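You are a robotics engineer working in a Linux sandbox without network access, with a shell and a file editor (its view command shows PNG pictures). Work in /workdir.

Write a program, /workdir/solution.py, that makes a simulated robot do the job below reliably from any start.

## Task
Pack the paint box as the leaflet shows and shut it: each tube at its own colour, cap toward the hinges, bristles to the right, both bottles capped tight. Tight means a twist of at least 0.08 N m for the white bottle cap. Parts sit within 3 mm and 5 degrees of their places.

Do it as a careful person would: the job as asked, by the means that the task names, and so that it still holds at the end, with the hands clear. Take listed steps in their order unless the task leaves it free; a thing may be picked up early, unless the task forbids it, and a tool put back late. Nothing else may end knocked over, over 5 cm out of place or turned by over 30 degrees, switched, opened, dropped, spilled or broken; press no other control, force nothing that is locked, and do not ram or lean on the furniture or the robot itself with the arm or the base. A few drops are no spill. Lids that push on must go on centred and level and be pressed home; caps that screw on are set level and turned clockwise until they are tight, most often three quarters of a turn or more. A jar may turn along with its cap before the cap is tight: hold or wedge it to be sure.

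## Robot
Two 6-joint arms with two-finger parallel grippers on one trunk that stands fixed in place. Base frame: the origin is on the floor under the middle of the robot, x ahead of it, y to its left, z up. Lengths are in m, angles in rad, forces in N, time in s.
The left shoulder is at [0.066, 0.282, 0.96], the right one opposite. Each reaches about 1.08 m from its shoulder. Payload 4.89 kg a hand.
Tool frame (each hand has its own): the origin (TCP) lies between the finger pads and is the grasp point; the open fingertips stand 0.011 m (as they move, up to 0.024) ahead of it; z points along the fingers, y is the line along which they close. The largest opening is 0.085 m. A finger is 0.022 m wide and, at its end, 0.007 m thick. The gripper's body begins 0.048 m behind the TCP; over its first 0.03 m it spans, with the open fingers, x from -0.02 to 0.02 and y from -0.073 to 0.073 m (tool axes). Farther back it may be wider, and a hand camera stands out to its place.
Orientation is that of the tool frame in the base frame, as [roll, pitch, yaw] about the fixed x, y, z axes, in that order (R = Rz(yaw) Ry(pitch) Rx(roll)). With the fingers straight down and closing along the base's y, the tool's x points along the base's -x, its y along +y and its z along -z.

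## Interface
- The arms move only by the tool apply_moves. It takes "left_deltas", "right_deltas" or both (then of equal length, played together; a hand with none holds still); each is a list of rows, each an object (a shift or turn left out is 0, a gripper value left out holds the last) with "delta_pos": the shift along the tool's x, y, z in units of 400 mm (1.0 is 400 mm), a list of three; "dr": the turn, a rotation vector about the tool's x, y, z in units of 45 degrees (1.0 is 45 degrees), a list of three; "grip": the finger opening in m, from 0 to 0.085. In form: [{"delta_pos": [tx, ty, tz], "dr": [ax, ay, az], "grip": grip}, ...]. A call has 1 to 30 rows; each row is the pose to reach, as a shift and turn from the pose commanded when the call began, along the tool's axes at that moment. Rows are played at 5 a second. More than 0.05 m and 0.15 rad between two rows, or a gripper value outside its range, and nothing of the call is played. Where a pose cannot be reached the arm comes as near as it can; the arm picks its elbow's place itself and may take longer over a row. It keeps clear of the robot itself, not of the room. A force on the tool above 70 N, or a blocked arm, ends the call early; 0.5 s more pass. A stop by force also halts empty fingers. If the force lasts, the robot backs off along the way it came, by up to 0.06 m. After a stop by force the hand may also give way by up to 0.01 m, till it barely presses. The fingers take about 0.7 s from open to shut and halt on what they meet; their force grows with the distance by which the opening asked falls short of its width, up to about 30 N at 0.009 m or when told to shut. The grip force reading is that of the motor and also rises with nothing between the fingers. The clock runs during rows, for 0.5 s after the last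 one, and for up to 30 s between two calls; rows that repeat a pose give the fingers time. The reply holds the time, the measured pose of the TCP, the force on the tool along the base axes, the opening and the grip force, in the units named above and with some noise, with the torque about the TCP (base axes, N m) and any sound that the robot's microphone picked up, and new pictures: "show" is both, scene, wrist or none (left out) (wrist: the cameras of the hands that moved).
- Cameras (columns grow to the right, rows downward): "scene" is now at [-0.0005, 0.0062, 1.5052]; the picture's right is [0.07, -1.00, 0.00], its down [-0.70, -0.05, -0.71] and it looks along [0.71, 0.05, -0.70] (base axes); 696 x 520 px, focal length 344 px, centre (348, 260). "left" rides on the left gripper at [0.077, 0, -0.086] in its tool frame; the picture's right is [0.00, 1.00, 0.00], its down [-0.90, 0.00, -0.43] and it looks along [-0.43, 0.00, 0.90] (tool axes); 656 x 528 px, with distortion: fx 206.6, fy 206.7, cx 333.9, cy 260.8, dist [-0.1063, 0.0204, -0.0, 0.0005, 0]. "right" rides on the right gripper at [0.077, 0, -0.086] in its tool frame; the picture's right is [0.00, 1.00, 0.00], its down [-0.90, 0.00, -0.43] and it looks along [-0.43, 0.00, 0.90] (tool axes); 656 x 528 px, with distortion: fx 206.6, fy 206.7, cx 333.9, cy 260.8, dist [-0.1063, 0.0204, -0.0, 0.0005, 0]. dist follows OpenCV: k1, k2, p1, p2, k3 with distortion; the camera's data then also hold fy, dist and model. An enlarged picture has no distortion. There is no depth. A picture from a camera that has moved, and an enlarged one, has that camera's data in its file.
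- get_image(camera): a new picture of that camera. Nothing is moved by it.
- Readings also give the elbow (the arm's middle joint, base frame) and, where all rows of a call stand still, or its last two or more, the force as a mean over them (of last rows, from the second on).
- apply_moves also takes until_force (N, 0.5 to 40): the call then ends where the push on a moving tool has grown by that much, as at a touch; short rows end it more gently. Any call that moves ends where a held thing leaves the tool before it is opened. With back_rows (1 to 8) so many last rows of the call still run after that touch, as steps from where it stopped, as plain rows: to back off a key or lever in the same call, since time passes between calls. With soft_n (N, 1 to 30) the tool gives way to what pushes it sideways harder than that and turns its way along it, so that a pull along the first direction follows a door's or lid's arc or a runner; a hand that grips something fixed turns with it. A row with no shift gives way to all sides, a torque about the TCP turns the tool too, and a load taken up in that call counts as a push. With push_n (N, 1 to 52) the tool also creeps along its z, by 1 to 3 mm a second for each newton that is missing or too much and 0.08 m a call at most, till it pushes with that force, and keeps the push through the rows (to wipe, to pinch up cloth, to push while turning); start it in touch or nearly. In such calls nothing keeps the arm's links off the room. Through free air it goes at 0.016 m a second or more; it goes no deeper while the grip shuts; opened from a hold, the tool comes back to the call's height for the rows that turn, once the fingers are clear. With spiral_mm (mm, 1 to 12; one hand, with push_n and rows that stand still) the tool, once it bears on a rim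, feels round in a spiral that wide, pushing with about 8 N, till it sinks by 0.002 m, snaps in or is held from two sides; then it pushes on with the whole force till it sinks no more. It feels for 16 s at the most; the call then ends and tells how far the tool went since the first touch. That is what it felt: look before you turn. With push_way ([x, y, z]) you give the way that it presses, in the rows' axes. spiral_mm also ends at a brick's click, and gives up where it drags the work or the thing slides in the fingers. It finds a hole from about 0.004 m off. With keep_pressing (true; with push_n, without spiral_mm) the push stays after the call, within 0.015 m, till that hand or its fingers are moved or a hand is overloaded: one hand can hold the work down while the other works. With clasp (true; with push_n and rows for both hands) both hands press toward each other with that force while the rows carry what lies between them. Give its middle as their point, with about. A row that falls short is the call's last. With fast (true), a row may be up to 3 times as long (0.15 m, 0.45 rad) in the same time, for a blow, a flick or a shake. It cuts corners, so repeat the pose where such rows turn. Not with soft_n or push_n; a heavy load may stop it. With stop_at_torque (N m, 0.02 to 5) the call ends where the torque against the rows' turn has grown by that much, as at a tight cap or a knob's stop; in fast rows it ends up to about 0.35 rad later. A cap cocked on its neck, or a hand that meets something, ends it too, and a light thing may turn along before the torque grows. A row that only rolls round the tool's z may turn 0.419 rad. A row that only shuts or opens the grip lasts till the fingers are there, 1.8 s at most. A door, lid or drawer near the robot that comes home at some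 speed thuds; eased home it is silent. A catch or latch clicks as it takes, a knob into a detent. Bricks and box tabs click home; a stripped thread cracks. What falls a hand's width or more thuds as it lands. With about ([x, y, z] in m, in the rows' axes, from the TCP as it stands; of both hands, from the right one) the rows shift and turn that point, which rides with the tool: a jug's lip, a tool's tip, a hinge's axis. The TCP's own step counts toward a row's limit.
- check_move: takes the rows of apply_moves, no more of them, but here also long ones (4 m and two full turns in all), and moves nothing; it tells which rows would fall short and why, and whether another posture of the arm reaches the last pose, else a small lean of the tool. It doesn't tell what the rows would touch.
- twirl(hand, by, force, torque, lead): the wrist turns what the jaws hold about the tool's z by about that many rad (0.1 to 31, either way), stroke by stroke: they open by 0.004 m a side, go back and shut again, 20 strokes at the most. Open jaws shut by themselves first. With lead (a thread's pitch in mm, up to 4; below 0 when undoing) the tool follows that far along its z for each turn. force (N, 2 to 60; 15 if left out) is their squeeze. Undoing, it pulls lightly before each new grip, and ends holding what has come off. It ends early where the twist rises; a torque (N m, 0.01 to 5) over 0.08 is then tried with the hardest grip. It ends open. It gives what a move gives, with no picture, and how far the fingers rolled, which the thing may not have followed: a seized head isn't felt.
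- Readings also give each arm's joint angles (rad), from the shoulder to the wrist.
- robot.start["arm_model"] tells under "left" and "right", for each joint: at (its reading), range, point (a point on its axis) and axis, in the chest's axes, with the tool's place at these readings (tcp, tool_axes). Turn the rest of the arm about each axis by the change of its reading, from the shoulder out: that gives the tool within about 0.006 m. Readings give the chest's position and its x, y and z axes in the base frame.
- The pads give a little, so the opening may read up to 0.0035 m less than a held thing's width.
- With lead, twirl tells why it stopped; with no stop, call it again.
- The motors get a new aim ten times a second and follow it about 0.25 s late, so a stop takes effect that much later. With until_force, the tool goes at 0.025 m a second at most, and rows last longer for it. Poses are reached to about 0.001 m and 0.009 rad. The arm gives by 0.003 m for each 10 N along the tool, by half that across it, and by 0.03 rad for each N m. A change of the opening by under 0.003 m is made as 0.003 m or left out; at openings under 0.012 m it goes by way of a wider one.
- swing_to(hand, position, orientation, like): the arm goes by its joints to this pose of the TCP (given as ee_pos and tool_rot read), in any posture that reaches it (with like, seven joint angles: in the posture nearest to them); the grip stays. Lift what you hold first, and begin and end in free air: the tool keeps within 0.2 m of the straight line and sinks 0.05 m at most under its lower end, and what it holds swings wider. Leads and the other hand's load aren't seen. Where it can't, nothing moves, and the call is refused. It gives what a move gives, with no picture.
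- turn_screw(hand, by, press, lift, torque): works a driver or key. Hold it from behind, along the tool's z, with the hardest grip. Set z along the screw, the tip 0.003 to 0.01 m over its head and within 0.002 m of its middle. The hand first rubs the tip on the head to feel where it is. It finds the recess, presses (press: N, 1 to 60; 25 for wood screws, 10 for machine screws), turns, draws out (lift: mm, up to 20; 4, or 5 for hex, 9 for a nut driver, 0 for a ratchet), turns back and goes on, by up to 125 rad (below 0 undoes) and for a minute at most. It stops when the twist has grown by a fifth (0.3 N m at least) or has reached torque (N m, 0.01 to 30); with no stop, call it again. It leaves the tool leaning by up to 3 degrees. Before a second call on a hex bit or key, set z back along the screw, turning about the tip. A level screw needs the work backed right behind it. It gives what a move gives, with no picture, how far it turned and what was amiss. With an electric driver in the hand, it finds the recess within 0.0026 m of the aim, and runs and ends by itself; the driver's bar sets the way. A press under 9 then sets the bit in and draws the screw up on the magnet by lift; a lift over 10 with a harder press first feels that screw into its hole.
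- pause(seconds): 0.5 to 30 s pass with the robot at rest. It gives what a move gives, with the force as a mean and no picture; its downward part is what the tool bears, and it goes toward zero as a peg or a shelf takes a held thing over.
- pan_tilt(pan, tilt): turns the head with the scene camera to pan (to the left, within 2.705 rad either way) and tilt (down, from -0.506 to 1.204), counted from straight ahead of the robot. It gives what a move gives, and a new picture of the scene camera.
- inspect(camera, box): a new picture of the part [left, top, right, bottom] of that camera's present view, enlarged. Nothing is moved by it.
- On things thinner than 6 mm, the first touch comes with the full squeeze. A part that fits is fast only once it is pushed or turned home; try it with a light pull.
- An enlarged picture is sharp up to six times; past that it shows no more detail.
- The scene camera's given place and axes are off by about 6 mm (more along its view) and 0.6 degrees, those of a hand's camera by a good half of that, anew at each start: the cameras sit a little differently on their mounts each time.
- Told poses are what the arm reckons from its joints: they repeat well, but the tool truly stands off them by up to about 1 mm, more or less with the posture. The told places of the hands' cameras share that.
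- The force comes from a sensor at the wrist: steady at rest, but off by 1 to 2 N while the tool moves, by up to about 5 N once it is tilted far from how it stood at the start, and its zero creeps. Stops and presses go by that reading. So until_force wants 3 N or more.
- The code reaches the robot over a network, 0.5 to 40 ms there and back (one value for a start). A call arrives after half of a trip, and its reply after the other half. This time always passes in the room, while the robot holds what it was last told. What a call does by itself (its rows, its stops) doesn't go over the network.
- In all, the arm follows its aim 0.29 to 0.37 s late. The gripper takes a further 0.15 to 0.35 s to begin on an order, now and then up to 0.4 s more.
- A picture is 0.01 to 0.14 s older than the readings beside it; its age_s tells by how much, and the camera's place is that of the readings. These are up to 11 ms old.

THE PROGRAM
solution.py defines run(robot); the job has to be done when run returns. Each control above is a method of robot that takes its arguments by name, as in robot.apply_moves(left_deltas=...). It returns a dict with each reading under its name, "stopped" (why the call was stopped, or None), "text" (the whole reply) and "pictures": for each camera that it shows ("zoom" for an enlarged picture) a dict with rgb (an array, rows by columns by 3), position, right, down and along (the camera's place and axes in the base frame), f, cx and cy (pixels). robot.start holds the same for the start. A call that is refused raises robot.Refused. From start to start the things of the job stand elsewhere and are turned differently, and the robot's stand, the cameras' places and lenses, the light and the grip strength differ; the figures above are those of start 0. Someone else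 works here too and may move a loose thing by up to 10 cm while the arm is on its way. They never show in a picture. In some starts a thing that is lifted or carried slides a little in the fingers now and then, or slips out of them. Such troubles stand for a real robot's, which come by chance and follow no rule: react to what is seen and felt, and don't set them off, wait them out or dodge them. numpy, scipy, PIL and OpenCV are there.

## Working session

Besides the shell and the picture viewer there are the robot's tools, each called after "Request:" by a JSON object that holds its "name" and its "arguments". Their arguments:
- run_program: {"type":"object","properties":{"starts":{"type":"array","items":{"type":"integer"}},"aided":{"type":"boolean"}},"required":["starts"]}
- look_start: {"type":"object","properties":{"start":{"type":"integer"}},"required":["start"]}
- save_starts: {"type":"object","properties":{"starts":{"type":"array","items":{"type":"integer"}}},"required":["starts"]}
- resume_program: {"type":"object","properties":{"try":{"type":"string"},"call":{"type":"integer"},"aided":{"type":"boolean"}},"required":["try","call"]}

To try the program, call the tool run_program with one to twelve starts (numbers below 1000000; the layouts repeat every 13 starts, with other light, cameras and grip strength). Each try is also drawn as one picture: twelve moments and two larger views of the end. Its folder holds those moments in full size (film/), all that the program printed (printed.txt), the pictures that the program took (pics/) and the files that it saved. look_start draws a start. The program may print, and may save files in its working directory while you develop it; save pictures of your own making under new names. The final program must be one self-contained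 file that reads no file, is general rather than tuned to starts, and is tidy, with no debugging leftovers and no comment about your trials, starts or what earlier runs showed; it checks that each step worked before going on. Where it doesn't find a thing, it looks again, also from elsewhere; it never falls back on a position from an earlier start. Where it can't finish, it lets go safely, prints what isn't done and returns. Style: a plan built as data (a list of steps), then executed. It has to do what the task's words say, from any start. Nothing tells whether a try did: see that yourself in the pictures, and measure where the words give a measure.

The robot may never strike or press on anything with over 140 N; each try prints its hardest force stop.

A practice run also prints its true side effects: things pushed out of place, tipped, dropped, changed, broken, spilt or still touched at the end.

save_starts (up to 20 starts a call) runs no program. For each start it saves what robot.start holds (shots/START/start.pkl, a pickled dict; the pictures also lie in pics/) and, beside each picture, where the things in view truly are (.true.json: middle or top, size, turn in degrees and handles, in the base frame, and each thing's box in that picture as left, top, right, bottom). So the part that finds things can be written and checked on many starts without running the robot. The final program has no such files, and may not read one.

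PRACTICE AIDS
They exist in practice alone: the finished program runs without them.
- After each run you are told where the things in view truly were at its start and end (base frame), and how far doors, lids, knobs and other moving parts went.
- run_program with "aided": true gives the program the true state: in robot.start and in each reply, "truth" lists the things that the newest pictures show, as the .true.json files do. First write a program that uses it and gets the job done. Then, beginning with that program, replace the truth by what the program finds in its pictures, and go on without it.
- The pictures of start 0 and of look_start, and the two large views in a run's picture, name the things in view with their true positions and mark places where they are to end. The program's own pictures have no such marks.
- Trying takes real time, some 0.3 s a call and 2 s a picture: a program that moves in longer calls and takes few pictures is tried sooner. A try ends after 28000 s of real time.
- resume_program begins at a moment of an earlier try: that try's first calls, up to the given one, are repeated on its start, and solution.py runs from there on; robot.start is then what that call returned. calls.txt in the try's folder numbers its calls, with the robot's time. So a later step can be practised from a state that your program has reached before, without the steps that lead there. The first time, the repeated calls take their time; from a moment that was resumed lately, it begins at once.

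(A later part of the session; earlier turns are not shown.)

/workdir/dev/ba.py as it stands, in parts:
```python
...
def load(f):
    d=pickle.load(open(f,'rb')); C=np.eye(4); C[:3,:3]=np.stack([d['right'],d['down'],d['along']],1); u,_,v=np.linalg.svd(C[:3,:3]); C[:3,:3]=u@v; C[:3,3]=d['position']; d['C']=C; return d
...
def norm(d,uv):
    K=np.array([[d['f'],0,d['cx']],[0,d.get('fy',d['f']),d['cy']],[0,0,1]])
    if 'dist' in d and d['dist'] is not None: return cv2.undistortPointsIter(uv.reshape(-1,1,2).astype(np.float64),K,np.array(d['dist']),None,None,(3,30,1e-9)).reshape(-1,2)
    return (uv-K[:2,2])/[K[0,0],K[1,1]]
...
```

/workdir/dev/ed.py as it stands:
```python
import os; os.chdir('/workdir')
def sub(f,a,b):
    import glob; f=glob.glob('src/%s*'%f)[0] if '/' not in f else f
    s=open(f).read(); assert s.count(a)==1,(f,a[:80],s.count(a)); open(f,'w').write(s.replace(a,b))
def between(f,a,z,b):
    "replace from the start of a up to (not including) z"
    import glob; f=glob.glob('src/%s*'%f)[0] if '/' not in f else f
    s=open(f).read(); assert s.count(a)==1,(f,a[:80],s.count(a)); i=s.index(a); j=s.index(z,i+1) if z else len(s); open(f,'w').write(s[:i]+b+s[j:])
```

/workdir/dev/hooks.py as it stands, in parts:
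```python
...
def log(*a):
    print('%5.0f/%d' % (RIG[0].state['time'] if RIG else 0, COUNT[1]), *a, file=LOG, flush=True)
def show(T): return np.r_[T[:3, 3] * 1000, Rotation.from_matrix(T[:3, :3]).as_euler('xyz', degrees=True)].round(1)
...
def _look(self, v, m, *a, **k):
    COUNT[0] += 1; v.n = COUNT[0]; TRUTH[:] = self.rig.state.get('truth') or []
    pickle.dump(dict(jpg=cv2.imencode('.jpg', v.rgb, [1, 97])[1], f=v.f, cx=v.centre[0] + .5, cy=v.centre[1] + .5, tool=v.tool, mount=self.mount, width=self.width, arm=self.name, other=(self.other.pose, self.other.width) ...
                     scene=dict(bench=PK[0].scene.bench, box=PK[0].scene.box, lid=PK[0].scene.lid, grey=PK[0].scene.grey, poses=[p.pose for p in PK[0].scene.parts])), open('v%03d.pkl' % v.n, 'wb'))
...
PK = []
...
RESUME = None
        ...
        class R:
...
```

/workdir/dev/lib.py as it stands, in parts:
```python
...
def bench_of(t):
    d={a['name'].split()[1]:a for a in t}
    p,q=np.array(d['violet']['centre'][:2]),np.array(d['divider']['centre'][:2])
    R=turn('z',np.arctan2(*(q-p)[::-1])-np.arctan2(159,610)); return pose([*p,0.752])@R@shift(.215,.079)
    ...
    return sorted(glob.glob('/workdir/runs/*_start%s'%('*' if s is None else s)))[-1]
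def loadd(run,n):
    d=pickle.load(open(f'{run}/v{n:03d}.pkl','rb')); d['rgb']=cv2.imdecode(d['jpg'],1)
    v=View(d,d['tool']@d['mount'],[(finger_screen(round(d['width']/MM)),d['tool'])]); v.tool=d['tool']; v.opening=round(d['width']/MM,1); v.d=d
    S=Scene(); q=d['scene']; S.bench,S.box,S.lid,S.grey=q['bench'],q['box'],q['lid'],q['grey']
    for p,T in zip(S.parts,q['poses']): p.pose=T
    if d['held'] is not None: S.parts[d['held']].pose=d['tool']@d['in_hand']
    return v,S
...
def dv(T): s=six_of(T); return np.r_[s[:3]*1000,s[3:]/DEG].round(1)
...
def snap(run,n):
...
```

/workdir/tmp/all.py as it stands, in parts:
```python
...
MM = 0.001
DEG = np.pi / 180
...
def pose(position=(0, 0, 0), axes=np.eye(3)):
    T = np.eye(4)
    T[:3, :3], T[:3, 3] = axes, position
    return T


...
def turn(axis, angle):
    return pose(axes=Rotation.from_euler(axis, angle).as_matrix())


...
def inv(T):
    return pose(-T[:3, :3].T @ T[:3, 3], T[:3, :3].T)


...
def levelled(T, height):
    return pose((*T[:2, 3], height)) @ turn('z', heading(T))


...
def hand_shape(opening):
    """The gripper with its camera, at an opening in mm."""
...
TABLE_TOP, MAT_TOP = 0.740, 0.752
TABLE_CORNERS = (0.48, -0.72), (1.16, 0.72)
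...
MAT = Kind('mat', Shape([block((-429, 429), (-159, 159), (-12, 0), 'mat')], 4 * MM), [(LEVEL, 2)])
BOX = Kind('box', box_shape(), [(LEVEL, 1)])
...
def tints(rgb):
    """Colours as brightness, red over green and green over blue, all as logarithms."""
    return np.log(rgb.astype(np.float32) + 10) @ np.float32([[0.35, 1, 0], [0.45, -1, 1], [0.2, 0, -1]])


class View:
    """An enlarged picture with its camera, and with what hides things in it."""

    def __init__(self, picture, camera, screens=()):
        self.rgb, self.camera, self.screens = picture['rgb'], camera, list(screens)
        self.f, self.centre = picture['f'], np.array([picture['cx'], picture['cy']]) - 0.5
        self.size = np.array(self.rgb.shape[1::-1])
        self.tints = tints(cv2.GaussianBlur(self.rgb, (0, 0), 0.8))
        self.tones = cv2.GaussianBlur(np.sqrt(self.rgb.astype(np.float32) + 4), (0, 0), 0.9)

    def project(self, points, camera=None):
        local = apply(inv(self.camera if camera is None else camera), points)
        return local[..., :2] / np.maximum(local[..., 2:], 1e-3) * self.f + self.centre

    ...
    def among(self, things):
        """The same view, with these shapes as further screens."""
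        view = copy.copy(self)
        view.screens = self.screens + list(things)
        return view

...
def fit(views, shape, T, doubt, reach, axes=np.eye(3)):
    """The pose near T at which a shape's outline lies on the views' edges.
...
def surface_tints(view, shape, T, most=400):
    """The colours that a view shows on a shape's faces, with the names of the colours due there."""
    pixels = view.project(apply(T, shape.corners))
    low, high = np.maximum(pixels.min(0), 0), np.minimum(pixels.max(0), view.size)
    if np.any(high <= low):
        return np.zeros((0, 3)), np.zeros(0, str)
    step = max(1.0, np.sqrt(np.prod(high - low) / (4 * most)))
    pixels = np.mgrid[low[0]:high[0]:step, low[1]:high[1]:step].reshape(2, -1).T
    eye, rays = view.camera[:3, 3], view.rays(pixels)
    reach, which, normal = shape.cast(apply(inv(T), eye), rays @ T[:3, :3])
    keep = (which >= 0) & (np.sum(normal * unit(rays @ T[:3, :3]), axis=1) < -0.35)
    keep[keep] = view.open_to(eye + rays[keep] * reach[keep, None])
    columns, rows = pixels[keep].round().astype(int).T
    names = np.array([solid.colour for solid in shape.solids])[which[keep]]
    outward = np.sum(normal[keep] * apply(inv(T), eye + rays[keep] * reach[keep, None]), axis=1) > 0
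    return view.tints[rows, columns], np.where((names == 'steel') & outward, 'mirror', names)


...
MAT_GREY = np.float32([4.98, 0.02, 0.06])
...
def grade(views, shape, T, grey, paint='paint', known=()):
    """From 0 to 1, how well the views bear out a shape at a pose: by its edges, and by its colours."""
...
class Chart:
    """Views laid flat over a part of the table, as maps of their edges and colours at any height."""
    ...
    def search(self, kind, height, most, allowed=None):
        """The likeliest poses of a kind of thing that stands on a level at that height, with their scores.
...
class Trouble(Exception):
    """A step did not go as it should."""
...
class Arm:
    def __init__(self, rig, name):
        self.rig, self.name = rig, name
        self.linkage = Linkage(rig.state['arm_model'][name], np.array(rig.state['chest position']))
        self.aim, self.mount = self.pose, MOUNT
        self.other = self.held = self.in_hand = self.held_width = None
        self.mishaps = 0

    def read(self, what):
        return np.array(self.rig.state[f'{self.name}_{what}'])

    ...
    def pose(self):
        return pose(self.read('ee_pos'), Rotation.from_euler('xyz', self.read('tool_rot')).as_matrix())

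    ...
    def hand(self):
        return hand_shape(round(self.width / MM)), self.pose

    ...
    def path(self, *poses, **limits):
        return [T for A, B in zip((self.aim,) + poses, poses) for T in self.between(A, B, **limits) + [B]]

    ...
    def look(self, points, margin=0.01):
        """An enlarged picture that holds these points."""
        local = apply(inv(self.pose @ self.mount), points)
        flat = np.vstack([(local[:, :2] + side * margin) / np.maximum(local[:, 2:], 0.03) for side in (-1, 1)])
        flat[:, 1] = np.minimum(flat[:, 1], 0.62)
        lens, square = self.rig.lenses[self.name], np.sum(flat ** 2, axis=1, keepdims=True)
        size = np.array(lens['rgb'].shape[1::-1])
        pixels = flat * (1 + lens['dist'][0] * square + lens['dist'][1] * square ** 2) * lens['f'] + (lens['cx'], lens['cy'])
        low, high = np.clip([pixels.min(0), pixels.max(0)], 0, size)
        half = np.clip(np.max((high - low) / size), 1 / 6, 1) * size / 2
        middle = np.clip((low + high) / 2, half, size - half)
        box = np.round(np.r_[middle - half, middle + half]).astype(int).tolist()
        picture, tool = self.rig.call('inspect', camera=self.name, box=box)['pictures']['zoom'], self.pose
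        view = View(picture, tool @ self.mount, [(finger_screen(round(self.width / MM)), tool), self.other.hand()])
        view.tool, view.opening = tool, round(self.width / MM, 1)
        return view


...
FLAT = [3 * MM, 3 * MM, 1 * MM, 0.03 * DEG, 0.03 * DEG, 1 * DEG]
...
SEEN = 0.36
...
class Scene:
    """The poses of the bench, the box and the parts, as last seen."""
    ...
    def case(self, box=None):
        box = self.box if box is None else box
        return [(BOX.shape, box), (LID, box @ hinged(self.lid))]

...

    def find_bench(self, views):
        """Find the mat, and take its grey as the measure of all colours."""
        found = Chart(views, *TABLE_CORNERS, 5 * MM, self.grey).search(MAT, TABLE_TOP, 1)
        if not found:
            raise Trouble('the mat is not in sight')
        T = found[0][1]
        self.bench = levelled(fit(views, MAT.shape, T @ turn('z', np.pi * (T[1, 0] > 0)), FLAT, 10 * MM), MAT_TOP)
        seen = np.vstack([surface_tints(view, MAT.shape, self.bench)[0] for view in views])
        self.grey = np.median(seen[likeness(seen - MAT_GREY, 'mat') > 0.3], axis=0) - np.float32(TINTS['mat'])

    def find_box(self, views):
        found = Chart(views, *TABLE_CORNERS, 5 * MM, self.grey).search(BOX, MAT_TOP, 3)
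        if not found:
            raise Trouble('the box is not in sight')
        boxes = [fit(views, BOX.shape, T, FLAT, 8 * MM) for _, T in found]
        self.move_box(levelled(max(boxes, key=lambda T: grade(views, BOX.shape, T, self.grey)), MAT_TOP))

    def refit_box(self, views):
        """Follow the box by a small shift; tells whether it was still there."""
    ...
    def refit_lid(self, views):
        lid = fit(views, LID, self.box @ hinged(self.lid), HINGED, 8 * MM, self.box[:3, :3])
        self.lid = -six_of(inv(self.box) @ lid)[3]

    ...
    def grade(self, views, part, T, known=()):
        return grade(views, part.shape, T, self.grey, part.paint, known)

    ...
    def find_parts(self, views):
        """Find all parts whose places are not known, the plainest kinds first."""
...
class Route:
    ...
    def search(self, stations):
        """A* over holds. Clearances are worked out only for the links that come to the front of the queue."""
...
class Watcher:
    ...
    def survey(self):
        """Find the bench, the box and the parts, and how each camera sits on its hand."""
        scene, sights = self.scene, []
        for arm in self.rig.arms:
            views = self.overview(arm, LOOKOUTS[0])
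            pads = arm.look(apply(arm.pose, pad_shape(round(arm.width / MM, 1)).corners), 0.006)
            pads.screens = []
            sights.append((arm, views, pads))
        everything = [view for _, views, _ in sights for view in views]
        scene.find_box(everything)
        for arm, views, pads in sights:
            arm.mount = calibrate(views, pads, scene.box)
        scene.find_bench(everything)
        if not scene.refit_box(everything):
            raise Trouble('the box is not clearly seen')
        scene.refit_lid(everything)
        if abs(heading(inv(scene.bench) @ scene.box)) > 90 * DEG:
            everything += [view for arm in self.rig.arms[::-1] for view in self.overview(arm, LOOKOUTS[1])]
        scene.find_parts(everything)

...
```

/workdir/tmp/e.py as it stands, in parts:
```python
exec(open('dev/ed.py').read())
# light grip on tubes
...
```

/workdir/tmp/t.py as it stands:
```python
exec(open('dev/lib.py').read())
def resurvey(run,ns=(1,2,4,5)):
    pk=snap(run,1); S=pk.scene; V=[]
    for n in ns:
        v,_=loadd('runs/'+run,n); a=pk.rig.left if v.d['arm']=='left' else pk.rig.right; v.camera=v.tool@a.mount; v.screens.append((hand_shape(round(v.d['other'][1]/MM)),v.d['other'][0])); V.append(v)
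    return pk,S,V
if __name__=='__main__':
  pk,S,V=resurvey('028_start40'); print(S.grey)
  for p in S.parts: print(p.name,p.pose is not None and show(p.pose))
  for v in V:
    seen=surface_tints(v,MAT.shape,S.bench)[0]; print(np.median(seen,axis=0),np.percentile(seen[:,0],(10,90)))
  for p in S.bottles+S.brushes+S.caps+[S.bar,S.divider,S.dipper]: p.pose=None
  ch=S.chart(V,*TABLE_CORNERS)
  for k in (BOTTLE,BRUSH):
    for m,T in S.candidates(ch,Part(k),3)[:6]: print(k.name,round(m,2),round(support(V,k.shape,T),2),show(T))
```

View /workdir/tmp/a.png

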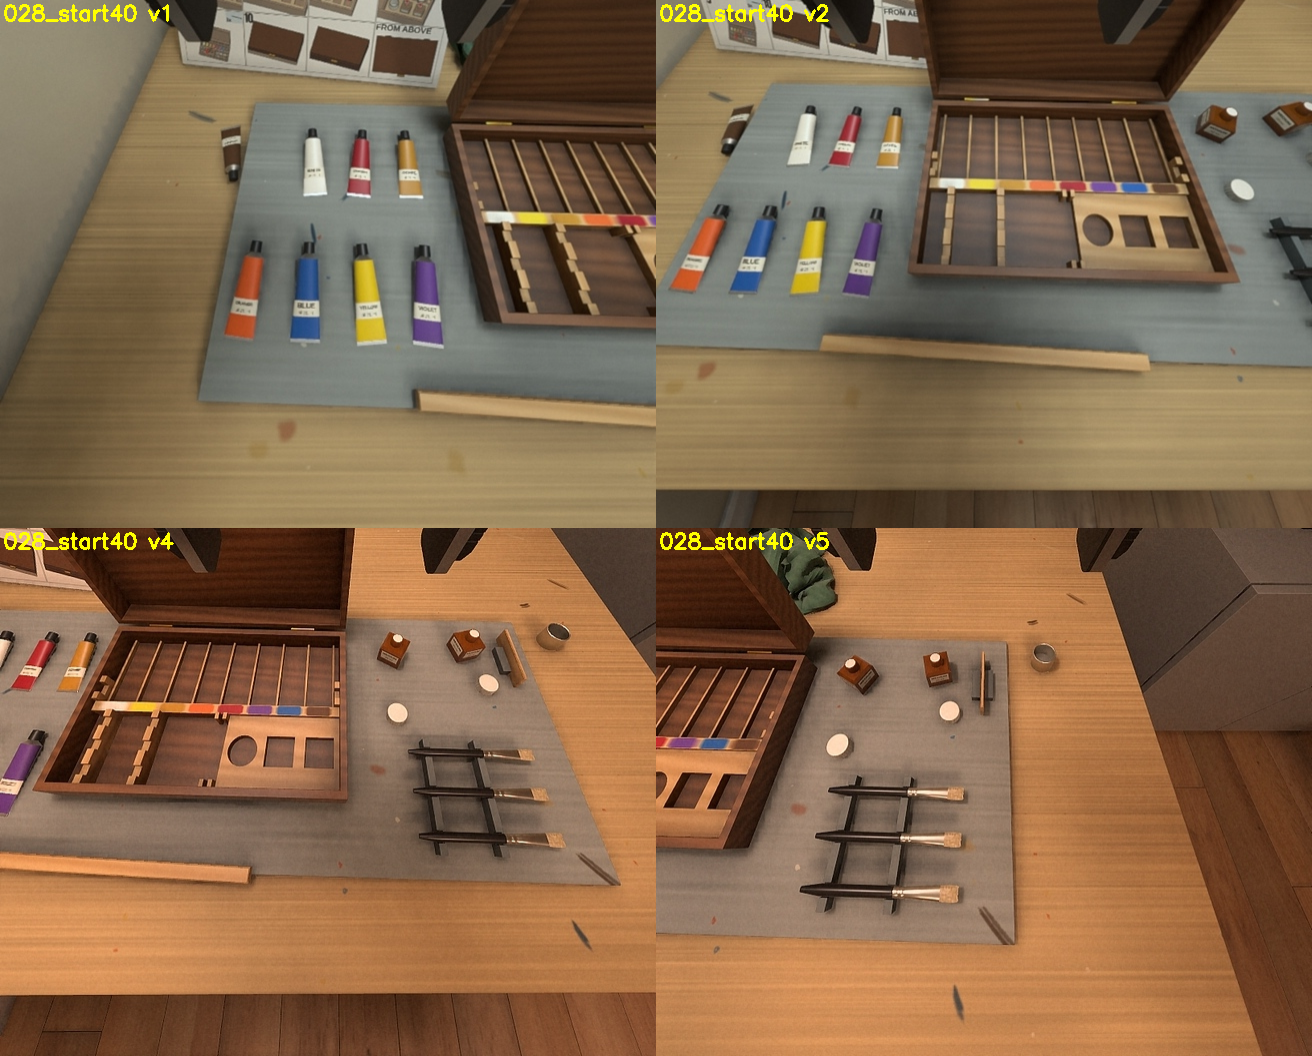

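```bash
cd /workdir && cat > tmp/t1.py <<'E'
__name__='x'; exec(open('tmp/t.py').read())
seen=set()
for run in sorted(glob.glob('runs/0[12]*/s01.pkl'))[::-1]:
    run=run.split('/')[1]; s=int(run.split('start')[1])
    if s in seen or not os.path.exists(f'runs/{run}/v005.pkl'): continue
    try: pk,S,V=resurvey(run)
    except Exception as e: continue
    seen.add(s); out=[]
    try: B=bench_of(V[0].d['truth']+V[1].d['truth']+V[2].d['truth']+V[3].d['truth'])
    except Exception: B=S.bench
    if s==40: print(show(S.bench),show(B))
    for vs in (V[:2],V[2:]):
        t=np.vstack([surface_tints(v.among(S.case()),MAT.shape,B if s==40 else S.bench)[0] for v in vs]); g=np.median(t,axis=0); w=np.median(np.vstack([v.tints.reshape(-1,3) for v in vs]),axis=0)
        p=np.percentile(np.vstack([v.tints.reshape(-1,3) for v in vs]),12,axis=0)
        out+=[g.round(2),(w-g).round(2),(p-g).round(2)[1:]]
    print(s,*out)
E
python tmp/t1.py
```

```text
43 [4.9  0.02 0.09] [-0.05  0.19  0.26] [-0. -0.] [4.92 0.04 0.08] [-0.08  0.18  0.27] [0. 0.]
41 [4.91 0.04 0.07] [-0.05  0.18  0.26] [-0. -0.] [ 5.04 -0.01  0.03] [-0.02  0.19  0.27] [ 0. -0.]
[820.96 185.02 752.     0.     0.   -91.37] [822.02  12.23 752.     0.     0.   -91.32]
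40 [ 4.88 -0.04  0.05] [-0.07  0.19  0.25] [-0. -0.] [4.88 0.18 0.16] [-0.03  0.19  0.27] [-0. -0.]
29 [ 4.77 -0.07  0.01] [-0.08  0.19  0.24] [-0. -0.] [ 4.9  -0.01  0.05] [-0.06  0.19  0.27] [-0. -0.]
38 [4.9  0.   0.03] [-0.07  0.17  0.24] [-0.01 -0.  ] [4.92 0.06 0.06] [-0.01  0.18  0.25] [-0.  0.]
37 [4.75 0.03 0.08] [0.01 0.18 0.25] [-0.01  0.  ] [4.94 0.01 0.08] [0.04 0.18 0.26] [-0.  0.]
26 [4.91 0.01 0.05] [-0.07  0.18  0.26] [-0.01 -0.01] [5.07 0.02 0.06] [-0.04  0.19  0.27] [0. 0.]
25 [ 4.91 -0.03  0.01] [-0.05  0.19  0.25] [-0.01 -0.  ] [4.83 0.01 0.05] [0.02 0.18 0.25] [-0.01  0.  ]
24 [4.85 0.05 0.09] [-0.01  0.17  0.25] [-0.01 -0.  ] [4.78 0.04 0.1 ] [0.02 0.18 0.26] [-0.01  0.  ]
21 [5.07 0.04 0.08] [-0.1   0.19  0.26] [-0.    0.01] [5.03 0.05 0.08] [-0.02  0.18  0.26] [-0.    0.01]
16 [5.   0.05 0.07] [-0.08  0.18  0.23] [-0.01 -0.  ] [4.8  0.04 0.08] [-0.04  0.19  0.27] [-0. -0.]
8 [4.85 0.03 0.1 ] [-0.09  0.19  0.26] [-0.    0.01] [4.93 0.01 0.08] [-0.05  0.19  0.26] [0. 0.]
3 [5.05 0.02 0.07] [-0.07  0.18  0.25] [-0. -0.] [4.98 0.01 0.07] [-0.03  0.19  0.26] [-0. -0.]
12 [5.09 0.02 0.07] [-0.04  0.18  0.24] [-0.01 -0.  ] [5.03 0.05 0.1 ] [0.01 0.18 0.25] [-0.  0.]
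1 [4.84 0.   0.05] [-0.05  0.19  0.26] [-0.01 -0.  ] [ 4.85 -0.02  0.04] [-0.    0.19  0.27] [-0. -0.]
7 [5.01 0.   0.03] [-0.08  0.18  0.26] [-0.01 -0.  ] [5.07 0.02 0.03] [-0.06  0.19  0.27] [0. 0.]
11 [4.87 0.03 0.03] [-0.01  0.18  0.25] [-0.01  0.  ] [4.92 0.03 0.03] [0.   0.18 0.26] [-0.  0.]
6 [4.86 0.02 0.07] [-0.05  0.19  0.25] [-0. -0.] [4.89 0.03 0.06] [-0.03  0.18  0.26] [-0. -0.]
5 [4.84 0.02 0.09] [-0.06  0.19  0.25] [-0. -0.] [4.9  0.01 0.08] [0.   0.19 0.27] [-0. -0.]
4 [4.85 0.04 0.1 ] [-0.05  0.18  0.26] [-0.01 -0.  ] [4.85 0.03 0.08] [-0.04  0.19  0.27] [0. 0.]
0 [4.86 0.01 0.04] [-0.07  0.18  0.25] [-0.01 -0.01] [4.85 0.01 0.04] [0.01 0.18 0.27] [-0.  0.]
```

```bash
cd /workdir && grep -n "grey\|GREY" src/*.py dev/hooks.py dev/lib.py | cut -c1-220
```

```text
src/35_search.py:12:MAT_GREY = np.float32([4.98, 0.02, 0.06])
src/35_search.py:17:    """From 0 to 1, how well tints (counted from the mat's grey) agree with a named colour."""
src/35_search.py:25:def grade(views, shape, T, grey, paint='paint', known=()):
src/35_search.py:32:            alike = likeness(seen[names == name] - grey - shadows[:, None], paint if name == 'paint' else name)
src/35_search.py:73:    def __init__(self, views, low, high, cell, grey, level=MAT_TOP + 3 * MM):
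src/35_search.py:74:        self.views, self.low, self.cell, self.grey, self.level = views, np.array(low), cell, grey, level
src/35_search.py:88:        layers = {'tints': sample(view.tints, pixels) - self.grey, 'pixels': pixels,
src/55_scene.py:38:        self.lid, self.grey, self.mirages = 95 * DEG, MAT_GREY, []
src/55_scene.py:70:        """Find the mat, and take its grey as the measure of all colours."""
src/55_scene.py:71:        found = Chart(views, *TABLE_CORNERS, 5 * MM, self.grey).search(MAT, TABLE_TOP, 1)
src/55_scene.py:77:        self.grey = np.median(seen[likeness(seen - MAT_GREY, 'mat') > 0.3], axis=0) - np.float32(TINTS['mat'])
src/55_scene.py:80:        found = Chart(views, *TABLE_CORNERS, 5 * MM, self.grey).search(BOX, MAT_TOP, 3)
src/55_scene.py:84:        self.move_box(levelled(max(boxes, key=lambda T: grade(views, BOX.shape, T, self.grey)), MAT_TOP))
src/55_scene.py:125:        return grade(views, part.shape, T, self.grey, part.paint, known)
src/55_scene.py:150:        chart = Chart(views, low, high, 2 * MM, self.grey)
src/55_scene.py:194:        chart = Chart(views, place[:2] - 0.14 - part.kind.radius, place[:2] + 0.14 + part.kind.radius, 2 * MM, self.grey)
src/55_scene.py:220:        return np.median(seen[names == 'paint'], axis=0) - self.grey
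dev/hooks.py:38:                     scene=dict(bench=PK[0].scene.bench, box=PK[0].scene.box, lid=PK[0].scene.lid, grey=PK[0].scene.grey, poses=[p.pose for p in PK[0].scene.parts])), open('v%03d.pkl' % v.n, 'wb'))
dev/hooks.py:65:    pickle.dump(dict(step=i, call=COUNT[1], bench=S.bench, box=S.box, lid=S.lid, grey=S.grey, poses=[p.pose for p in S.parts], arms=[(a.aim, a.mount, a.held and S.parts.index(a.held), a.in_hand, a.held_wi
dev/hooks.py:83:        S.bench, S.box, S.lid, S.grey = (RESUME[k] for k in ('bench', 'box', 'lid', 'grey'))
dev/lib.py:32:    S=Scene(); q=d['scene']; S.bench,S.box,S.lid,S.grey=q['bench'],q['box'],q['lid'],q['grey']
dev/lib.py:56:    S.bench,S.box,S.lid,S.grey=(R[k] for k in ('bench','box','lid','grey'))
```

```bash
cd /workdir && python - <<'E'
exec(open('dev/ed.py').read())
sub('30','''class View:
    """An enlarged picture with its camera, and with what hides things in it."""

    def __init__(self, picture, camera, screens=()):
        self.rgb, self.camera, self.screens = picture['rgb'], camera, list(screens)
''','''def grey_of(views):
    """How a camera shows grey, told by its views of the table, on which little is less red or yellow than the mat."""
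    seen = np.vstack([view.tints.reshape(-1, 3) for view in views])
    return np.float32([np.median(seen[:, 0]) + 0.14, *np.percentile(seen[:, 1:], 12, axis=0)])


class View:
    """An enlarged picture with its camera, that camera's grey, and what hides things in it."""

    def __init__(self, picture, camera, screens=(), grey=None):
        self.rgb, self.camera, self.screens, self.grey = picture['rgb'], camera, list(screens), grey
''')
sub('30',"return view.tints[rows, columns], np.where","return view.tints[rows, columns] - view.grey, np.where")
sub('35',"MAT_GREY = np.float32([4.98, 0.02, 0.06])\n","")
sub('35',"tints (counted from the mat's grey)","tints (counted from grey)")
sub('35',"def grade(views, shape, T, grey, paint","def grade(views, shape, T, paint")
sub('35',"seen[names == name] - grey - shadows","seen[names == name] - shadows")
sub('35',"high, cell, grey, level=","high, cell, level=")
sub('35',"self.cell, self.grey, self.level = views, np.array(low), cell, grey, level","self.cell, self.level = views, np.array(low), cell, level")
sub('35',"pixels) - self.grey,","pixels) - view.grey,")
sub('55',"self.lid, self.grey, self.mirages = 95 * DEG, MAT_GREY, []","self.lid, self.mirages = 95 * DEG, []")
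between('55',"    def find_bench","    def find_box",'''    def find_bench(self, views):
        views = [view.among(self.case()) for view in views]
        found = Chart(views, *TABLE_CORNERS, 5 * MM).search(MAT, TABLE_TOP, 3)
        mats = [fit(views, MAT.shape, T @ turn('z', np.pi * (T[1, 0] > 0)), FLAT, 10 * MM) for _, T in found]
        mats = [T for T in mats if grade(views, MAT.shape, T) > SEEN]
        if not mats:
            raise Trouble('the mat is not in sight')
        self.bench = levelled(max(mats, key=lambda T: grade(views, MAT.shape, T)), MAT_TOP)

''')
sub('55',"5 * MM, self.grey).search(BOX","5 * MM).search(BOX")
sub('55',"grade(views, BOX.shape, T, self.grey)","grade(views, BOX.shape, T)")
sub('55',"grade(views, part.shape, T, self.grey, part.paint","grade(views, part.shape, T, part.paint")
sub('55',"high, 2 * MM, self.grey)","high, 2 * MM)")
sub('55',"part.kind.radius, 2 * MM, self.grey)","part.kind.radius, 2 * MM)")
sub('55',"axis=0) - self.grey\n","axis=0)\n")
sub('50',"self.other = self.held = self.in_hand = self.held_width = None","self.other = self.grey = self.held = self.in_hand = self.held_width = None")
sub('50',"self.other.hand()])\n","self.other.hand()], self.grey)\n")
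sub('70',"""            pads = arm.look(""","""            arm.grey = grey_of(views)
            for view in views:
                view.grey = arm.grey
            pads = arm.look(""")
sub('70',"and how each camera sits on its hand.","and how each camera shows grey and sits on its hand.")
sub('dev/hooks.py',"grey=PK[0].scene.grey, poses","poses")
sub('dev/hooks.py',"in_hand=self.in_hand, held=","grey=self.grey, in_hand=self.in_hand, held=")
sub('dev/hooks.py',"grey=S.grey,","greys=[a.grey for a in pk.rig.arms],")
sub('dev/hooks.py',"S.bench, S.box, S.lid, S.grey = (RESUME[k] for k in ('bench', 'box', 'lid', 'grey'))","S.bench, S.box, S.lid = (RESUME[k] for k in ('bench', 'box', 'lid'))\n        for a, g in zip(self.rig.arms, RESUME.get('greys') or [RESUME['grey']] * 2): a.grey = g")
sub('dev/lib.py',"S.bench,S.box,S.lid,S.grey=q['bench'],q['box'],q['lid'],q['grey']","S.bench,S.box,S.lid=q['bench'],q['box'],q['lid']; v.grey=d.get('grey'); v.grey=greys(run)[d['arm']] if v.grey is None else v.grey")
sub('dev/lib.py',"S.bench,S.box,S.lid,S.grey=(R[k] for k in ('bench','box','lid','grey'))","S.bench,S.box,S.lid=(R[k] for k in ('bench','box','lid'))")
sub('dev/lib.py',"def loadd(",'''@functools.lru_cache(None)
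def greys(run):
    run=[r for r in sorted(glob.glob('/workdir/runs/*_start'+run.split('start')[1])) if os.path.exists(r+'/s00.pkl') and os.path.exists(r+'/v005.pkl')][-1]
    def one(n):
        d=pickle.load(open(f'{run}/v{n:03d}.pkl','rb')); d['rgb']=cv2.imdecode(d['jpg'],1); return View(d,np.eye(4))
    return dict(left=grey_of([one(1),one(2)]),right=grey_of([one(4),one(5)]))
def loadd(''')
E
grep -n "'mat'" src/*.py | cut -c1-120
cat > dev/surv.py <<'E'
# offline survey of saved runs against truth
exec(open('dev/lib.py').read())
def resurvey(run):
    pk=snap(run,1); V=[]; tr=[]; ns=[1,2,4,5]
    if 'found v10' in open(f'runs/{run}/log.txt').read()[:600]: ns+=[7,8,9,10]
    for n in ns:
        v,_=loadd('runs/'+run,n); a=pk.rig.left if v.d['arm']=='left' else pk.rig.right; v.camera=v.tool@a.mount; v.screens.append((hand_shape(round(v.d['other'][1]/MM)),v.d['other'][0])); V.append(v); tr+=v.d['truth']
    return pk,V,tr
if __name__=='__main__':
  for run in sys.argv[1:]:
    pk,V,tr=resurvey(run); S=Scene(); S.find_box(V[:4]); S.find_bench(V[:4]); S.refit_box(V[:4]); S.refit_lid(V[:4]); S.find_parts(V)
    out=[]
    for p in S.parts:
        c=[np.array(a['centre']) for a in tr if a['name'].split()[-1]==p.name.split()[-1] and (p.paint=='paint' or p.paint in a['name'])]
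        if p.pose is None: out.append(p.name+' missing')
        elif c:
            e=min((p.pose[:3,3]-q for q in c),key=np.linalg.norm)*1000
            if np.linalg.norm(e)>4.5: out.append('%s %s'%(p.name,e.round()))
    print(run,'mat %.2f'%grade([v.among(S.case()) for v in V[:4]],MAT.shape,S.bench),dv(inv(pk.scene.bench)@S.bench)[[0,1,5]],out,flush=True)
E
(python dev/surv.py 028_start40 028_start29 028_start41 028_start43 022_start38 022_start37 2>&1 | grep -v Warn) & python dev/surv.py 022_start26 021_start25 021_start24 021_start21 021_start16 018_start7 017_start5 2>&1 | grep -v Warn; wait
```

```text
src/25_shapes.py:135:MAT = Kind('mat', Shape([block((-429, 429), (-159, 159), (-12, 0), 'mat')], 4 * MM), [(LEVEL, 2)])
src/35_search.py:8:TINTS = {**PAINTS, 'mat': (-0.1, 0, 0), 'label': (0.1, 0.06, 0.07), 'black': (-1.0, 0.04, 0.01),
Still running in the background as job /tmp/bash_jobs.1000/7eab89eec587 (pid 8574).
```

```bash
cd /workdir; cat /tmp/bash_jobs.1000/7eab89eec587/stdout /tmp/bash_jobs.1000/7eab89eec587/stderr; cat /tmp/bash_jobs.1000/7eab89eec587/rc; ps aux | grep python | head; wc -l src/*.py; ls runs
```

```text
src/25_shapes.py:135:MAT = Kind('mat', Shape([block((-429, 429), (-159, 159), (-12, 0), 'mat')], 4 * MM), [(LEVEL, 2)])
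src/35_search.py:8:TINTS = {**PAINTS, 'mat': (-0.1, 0, 0), 'label': (0.1, 0.06, 0.07), 'black': (-1.0, 0.04, 0.01),
agent     8725  0.0  0.0   4320  2620 ?        S    17:51   0:00 grep python
   160 src/10_geom.py
    90 src/20_hand.py
   158 src/25_shapes.py
   278 src/30_vision.py
   157 src/35_search.py
    40 src/40_kin.py
   143 src/50_arm.py
   219 src/55_scene.py
   221 src/60_plan.py
   157 src/70_skills.py
   234 src/72_handling.py
   165 src/75_closing.py
    38 src/80_plan.py
  2060 total
002_start1
003_start1
004_start2
005_start2
006_start2
007_start2
008_start11
008_start2
009_start0
009_start1
009_start10
009_start11
009_start12
009_start3
009_start4
009_start5
009_start6
009_start7
009_start8
009_start9
010_start2
011_start2
012_start0
012_start4
012_start5
012_start6
013_start4
014_start4
015_start4
016_start4
017_start0
017_start4
017_start5
017_start6
018_start1
018_start11
018_start7
018_start8
019_start1
019_start12
019_start3
019_start8
020_start1
021_start16
021_start21
021_start24
021_start25
022_start26
022_start29
022_start37
022_start38
023_start29
024_start29
025_start29
026_start29
027_start26
028_start29
028_start40
028_start41
028_start43
029_start43
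030_start40cat: /tmp/bash_jobs.1000/7eab89eec587/rc: No such file or directory
```

```bash
cd /workdir; cat src/72_handling.py
```

```text
# ---------------------------------------------------------------------------------- taking and putting

TUBE_SQUEEZES = np.array([1.2, 1.7, 2.2, 2.8, 3.4, 4.0]) * MM
WIGGLE = [(x * size * MM, y * size * MM) for size in (1.4, 2.8) for x, y in ((0, 1), (0, -1), (1, 0), (-1, 0))]


class Seat:
    """A part's place in the box (in mm), how deep it is let in there, and the offsets at which it may be let go."""

    def __init__(self, place, depth, resting=LEVEL, releases=((0, 0, 0.3),), askew=4 * DEG):
        self.pose, self.depth, self.askew = shift(*np.array(place) * MM) @ resting, depth * MM, askew
        self.releases = np.array(releases) * MM

    def stations(self, box):
        return [Station(box @ shift(*offset) @ self.pose, np.abs(offset) @ (1000, 1000, 400), final=True)
                for offset in self.releases]

    def takes(self, box, kind, T):
        """Whether a thing at this pose sits in the seat."""
        seated = box @ self.pose
        if kind.round:
            askew = np.arccos(np.clip(seated[:3, 2] @ T[:3, 2], -1, 1))
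        else:
            trust = np.where(np.arange(3) == kind.axis, 0.5, 1.0)
            askew = min(np.linalg.norm(six_of(inv(seated @ twin) @ T)[3:] * trust) for twin in kind.twins)
        return gap(seated, T)[0] < 2.4 * MM and askew < self.askew


class Handler(Watcher):
    """The robot at the bench, as it moves parts."""

    def close_on(self, part, hold):
        """Close the fingers on a part; tells whether they have it. A tube gets no more squeeze than can just be felt."""
        arm = hold.arm
        if part.kind is not TUBE:
            arm.jaws(hold.grip.width - 9 * MM)
            return -3 * MM < arm.width - hold.grip.width < 2.5 * MM
        points = apply(inv(hold.tool) @ part.pose, part.shape.points)
        width = np.ptp(points[(np.abs(points[:, 0]) < PAD[0][0] * MM) & (points[:, 2] < tip_ahead(hold.grip.width)), 1])
        for squeeze in TUBE_SQUEEZES:
            arm.jaws(width - squeeze)
            if arm.squeeze > 2.2:
                return True
            arm.jaws(hold.opening)
        return False

    def grasp(self, part, hold):
        """Feel down round a part and take hold of it."""
        arm = hold.arm
        arm.steer(hold.backed(0.028), 0.7 * MM)
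        if arm.feel(hold.tool, 5) > 2 * MM:
            arm.move(hold.backed())
            raise Trouble(f'the fingers met something on their way to the {part.name}')
        if not self.close_on(part, hold):
            self.release(hold)
            raise Trouble(f'the fingers did not close on the {part.name}')
        arm.held, arm.held_width, arm.mishaps = part, arm.width, 0
        arm.in_hand = hold.grip.centred(inv(arm.pose) @ part.pose)
        if part.kind is BAR:
            # The bar rolls till two sides lie on the pads, and the opening tells which two those are.
            roll = turn('x', np.arctan2(arm.in_hand[1, 2], arm.in_hand[1, 1]))
            arm.in_hand = arm.in_hand @ roll @ (LEVEL if arm.width < 13 * MM else ROLLED)

    def release(self, hold):
        arm = hold.arm
        arm.jaws(hold.opening)
        arm.held, hold.tool = None, arm.aim
        arm.move(hold.backed())

    def take(self, part, hold):
        """Close a hand on a part, unless a close look shows that it needs another grip; tells whether it did."""
        thought = part.pose
        self.sight(hold.arm, part, hold.backed(), hold.opening)
        seen = min((part.pose @ twin for twin in part.kind.twins), key=lambda T: gap(T, thought)[1])
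        off, askew = gap(thought, seen)
        part.pose, hold.tool = seen, seen @ inv(thought) @ hold.tool
        if off > 8 * MM or askew > 8 * DEG or hand_room(hold.tool, hold.opening, self.scene.things(part)) < -0.3 * MM:
            return False
        self.grasp(part, hold)
        return True

    def hand_over(self, part, giving, taking):
        self.travel(giving.arm, giving.tool)
        if self.take(part, taking):
            self.release(giving)
            self.park(giving.arm)
        giving.arm.in_hand = inv(giving.arm.pose) @ part.pose

    def set_down(self, part, hold):
        arm = hold.arm
        self.travel(arm, shift(z=HOVER) @ hold.tool)
        arm.feel(shift(z=-2 * MM) @ hold.tool, step=0.002)
        part.pose = self.scene.squared(part.kind, hold.part_pose)
        self.release(hold)

    def line_up(self, part, hold, height):
        """Look at the load and the box, and bring the load over its place; tells whether it sat as was thought."""
        arm, scene = hold.arm, self.scene
        seated, part.pose = inv(scene.box) @ hold.part_pose, arm.pose @ arm.in_hand
        view = arm.look(np.vstack([part.corners(), part.corners(hold.part_pose)]), 0.012)
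        if not scene.refit_box([view]):
            self.look_round()
            return False
        hold.part_pose, part.pose = scene.box @ seated, arm.pose @ arm.in_hand
        self.check_load(arm, [view, self.side_view(arm, hold.part_pose)])
        tool = hold.part_pose @ inv(arm.in_hand)
        off, askew = gap(tool, hold.tool)
        if off > 3 * MM or askew > 3 * DEG:
            return False
        hold.tool = tool
        arm.steer(shift(z=height) @ tool, 0.25 * MM if arm.aim[2, 3] < tool[2, 3] + height + 3 * MM else 1)
        return True

    def work_in(self, hold):
        """Press a load lightly on the rim that has stopped it, and shift it about; tells whether it sank in."""
        arm = hold.arm
        for offset in WIGGLE:
            aside, height = self.scene.box[:3, :2] @ offset, arm.pose[2, 3]
            arm.press(shift(*aside) @ hold.tool, 5)
            if arm.pose[2, 3] < height - 1.2 * MM:
                tool = shift(*aside * 0.5) @ hold.tool
                arm.move(shift(z=max(0.0, arm.pose[2, 3] - tool[2, 3])) @ tool)
                if arm.pose[2, 3] < tool[2, 3] + 1 * MM or arm.feel(tool, 6, 0.0015) < 2 * MM:
                    return True
        return False

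    def insert(self, part, hold, seat):
        """Let a part into its place, let go of it and see how it sits."""
        arm, scene, entry = hold.arm, self.scene, seat.depth + 3 * MM
        self.travel(arm, shift(z=HOVER) @ hold.tool)
        if not (self.line_up(part, hold, entry) and self.line_up(part, hold, entry)):
            return
        if arm.feel(hold.tool, step=0.0015) > 2 * MM and not self.work_in(hold):
            arm.move(shift(z=HOVER) @ hold.tool)
            raise Trouble(f'the {part.name} did not go in')
        self.release(hold)
        part.pose = scene.box @ seat.pose
        view = arm.look(part.corners(), 0.015)
        scene.refit_box([view])
        views = scene.clear_views([view], part)
        part.pose = scene.nearby(views, part, part.pose, RESTING)
        if scene.grade(views, part, part.pose) < SEEN or not seat.takes(scene.box, part.kind, part.pose):
            self.sight(arm, part, hold.backed(), hold.opening)

    def drag(self, part, arm, tool, step):
        """Set the shut fingertips lightly on a part and draw it along."""
        thought = part.pose
        self.sight(arm, part, shift(z=HOVER) @ tool, 0)
        if gap(thought, part.pose)[0] < 5 * MM:
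            arm.move(shift(z=0.012) @ tool)
            arm.feel(shift(z=-0.015) @ tool, 3, 0.002)
            arm.press(shift(*step) @ tool, 3)
            arm.move(shift(z=HOVER) @ arm.aim)
            part.pose = shift(*step) @ part.pose
            part.lose()

    def advance(self, part, goals, seat=None):
        """Make the next move that brings a part nearer to one of its goals."""
        if self.holder(part) and self.holder(part).mishaps > 1:
            return self.give_up(part)
        route = Route(self.scene, self.rig.arms, part, goals)
        holds = route.holds()
        if not holds:
            drag = part.searches and not self.holder(part) and route.drag()
            if drag:
                return self.drag(part, *drag)
            self.give_up(part)
            raise Trouble(f'there is no way to move the {part.name}')
        hold = holds[0]
        part.tried.append(hold.tool)
        if hold.arm.held is not part:
            if self.take(part, hold):
                hold.arm.move(shift(z=HOVER) @ hold.arm.aim)
        elif hold.station.airborne:
            self.hand_over(part, *holds[:2])
        elif hold.station.final and seat:
            self.insert(part, hold, seat)
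        else:
            self.set_down(part, hold)
        part.tried.pop()

    def give_up(self, part):
        """Put a part down wherever there is room, if a hand has it, and forget where it is."""
        for arm in self.rig.arms:
            if arm.held is part:
                route = Route(self.scene, [arm], part)
                holds = route.to_free_spot()
                if holds:
                    self.set_down(part, holds[0])
        if not self.holder(part):
            part.lose()

    def holder(self, part):
        return next((arm for arm in self.rig.arms if arm.held is part), None)

    def recover(self, trouble):
        """After a mishap, find out what the hands still hold, and lift those that are close to things."""
        print(trouble)
        self.rig.call('pause', seconds=1)
        for arm in self.rig.arms:
            arm.mishaps += 1
            if arm.held and (arm.width < arm.held_width - 2.2 * MM or arm.squeeze < 1.0):
                part, arm.held = arm.held, None
                if not self.holder(part):
                    part.pose = arm.pose @ arm.in_hand
                    part.lose()
            if self.scene.bench is not None and hand_room(arm.pose, arm.width, self.scene.things(arm.held)) < 0.008:
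                arm.play(arm.path(shift(z=HOVER) @ arm.aim))

    def persist(self, done, attempt, tries, failure):
        """Make attempts until something is done, recovering from each mishap."""
        for _ in range(tries):
            if done():
                return
            try:
                attempt()
            except Trouble as trouble:
                self.recover(trouble)
        if not done():
            raise Trouble(failure)

    def is_seated(self, part, seat):
        return part.pose is not None and not self.holder(part) and seat.takes(self.scene.box, part.kind, part.pose)

    def pack(self, part, seat):
        def attempt():
            if part.pose is None:
                self.look_for(part)
            else:
                self.advance(part, seat.stations(self.scene.box), seat)

        self.persist(lambda: self.is_seated(part, seat), attempt, 24, f'the {part.name} is not in its place')
```

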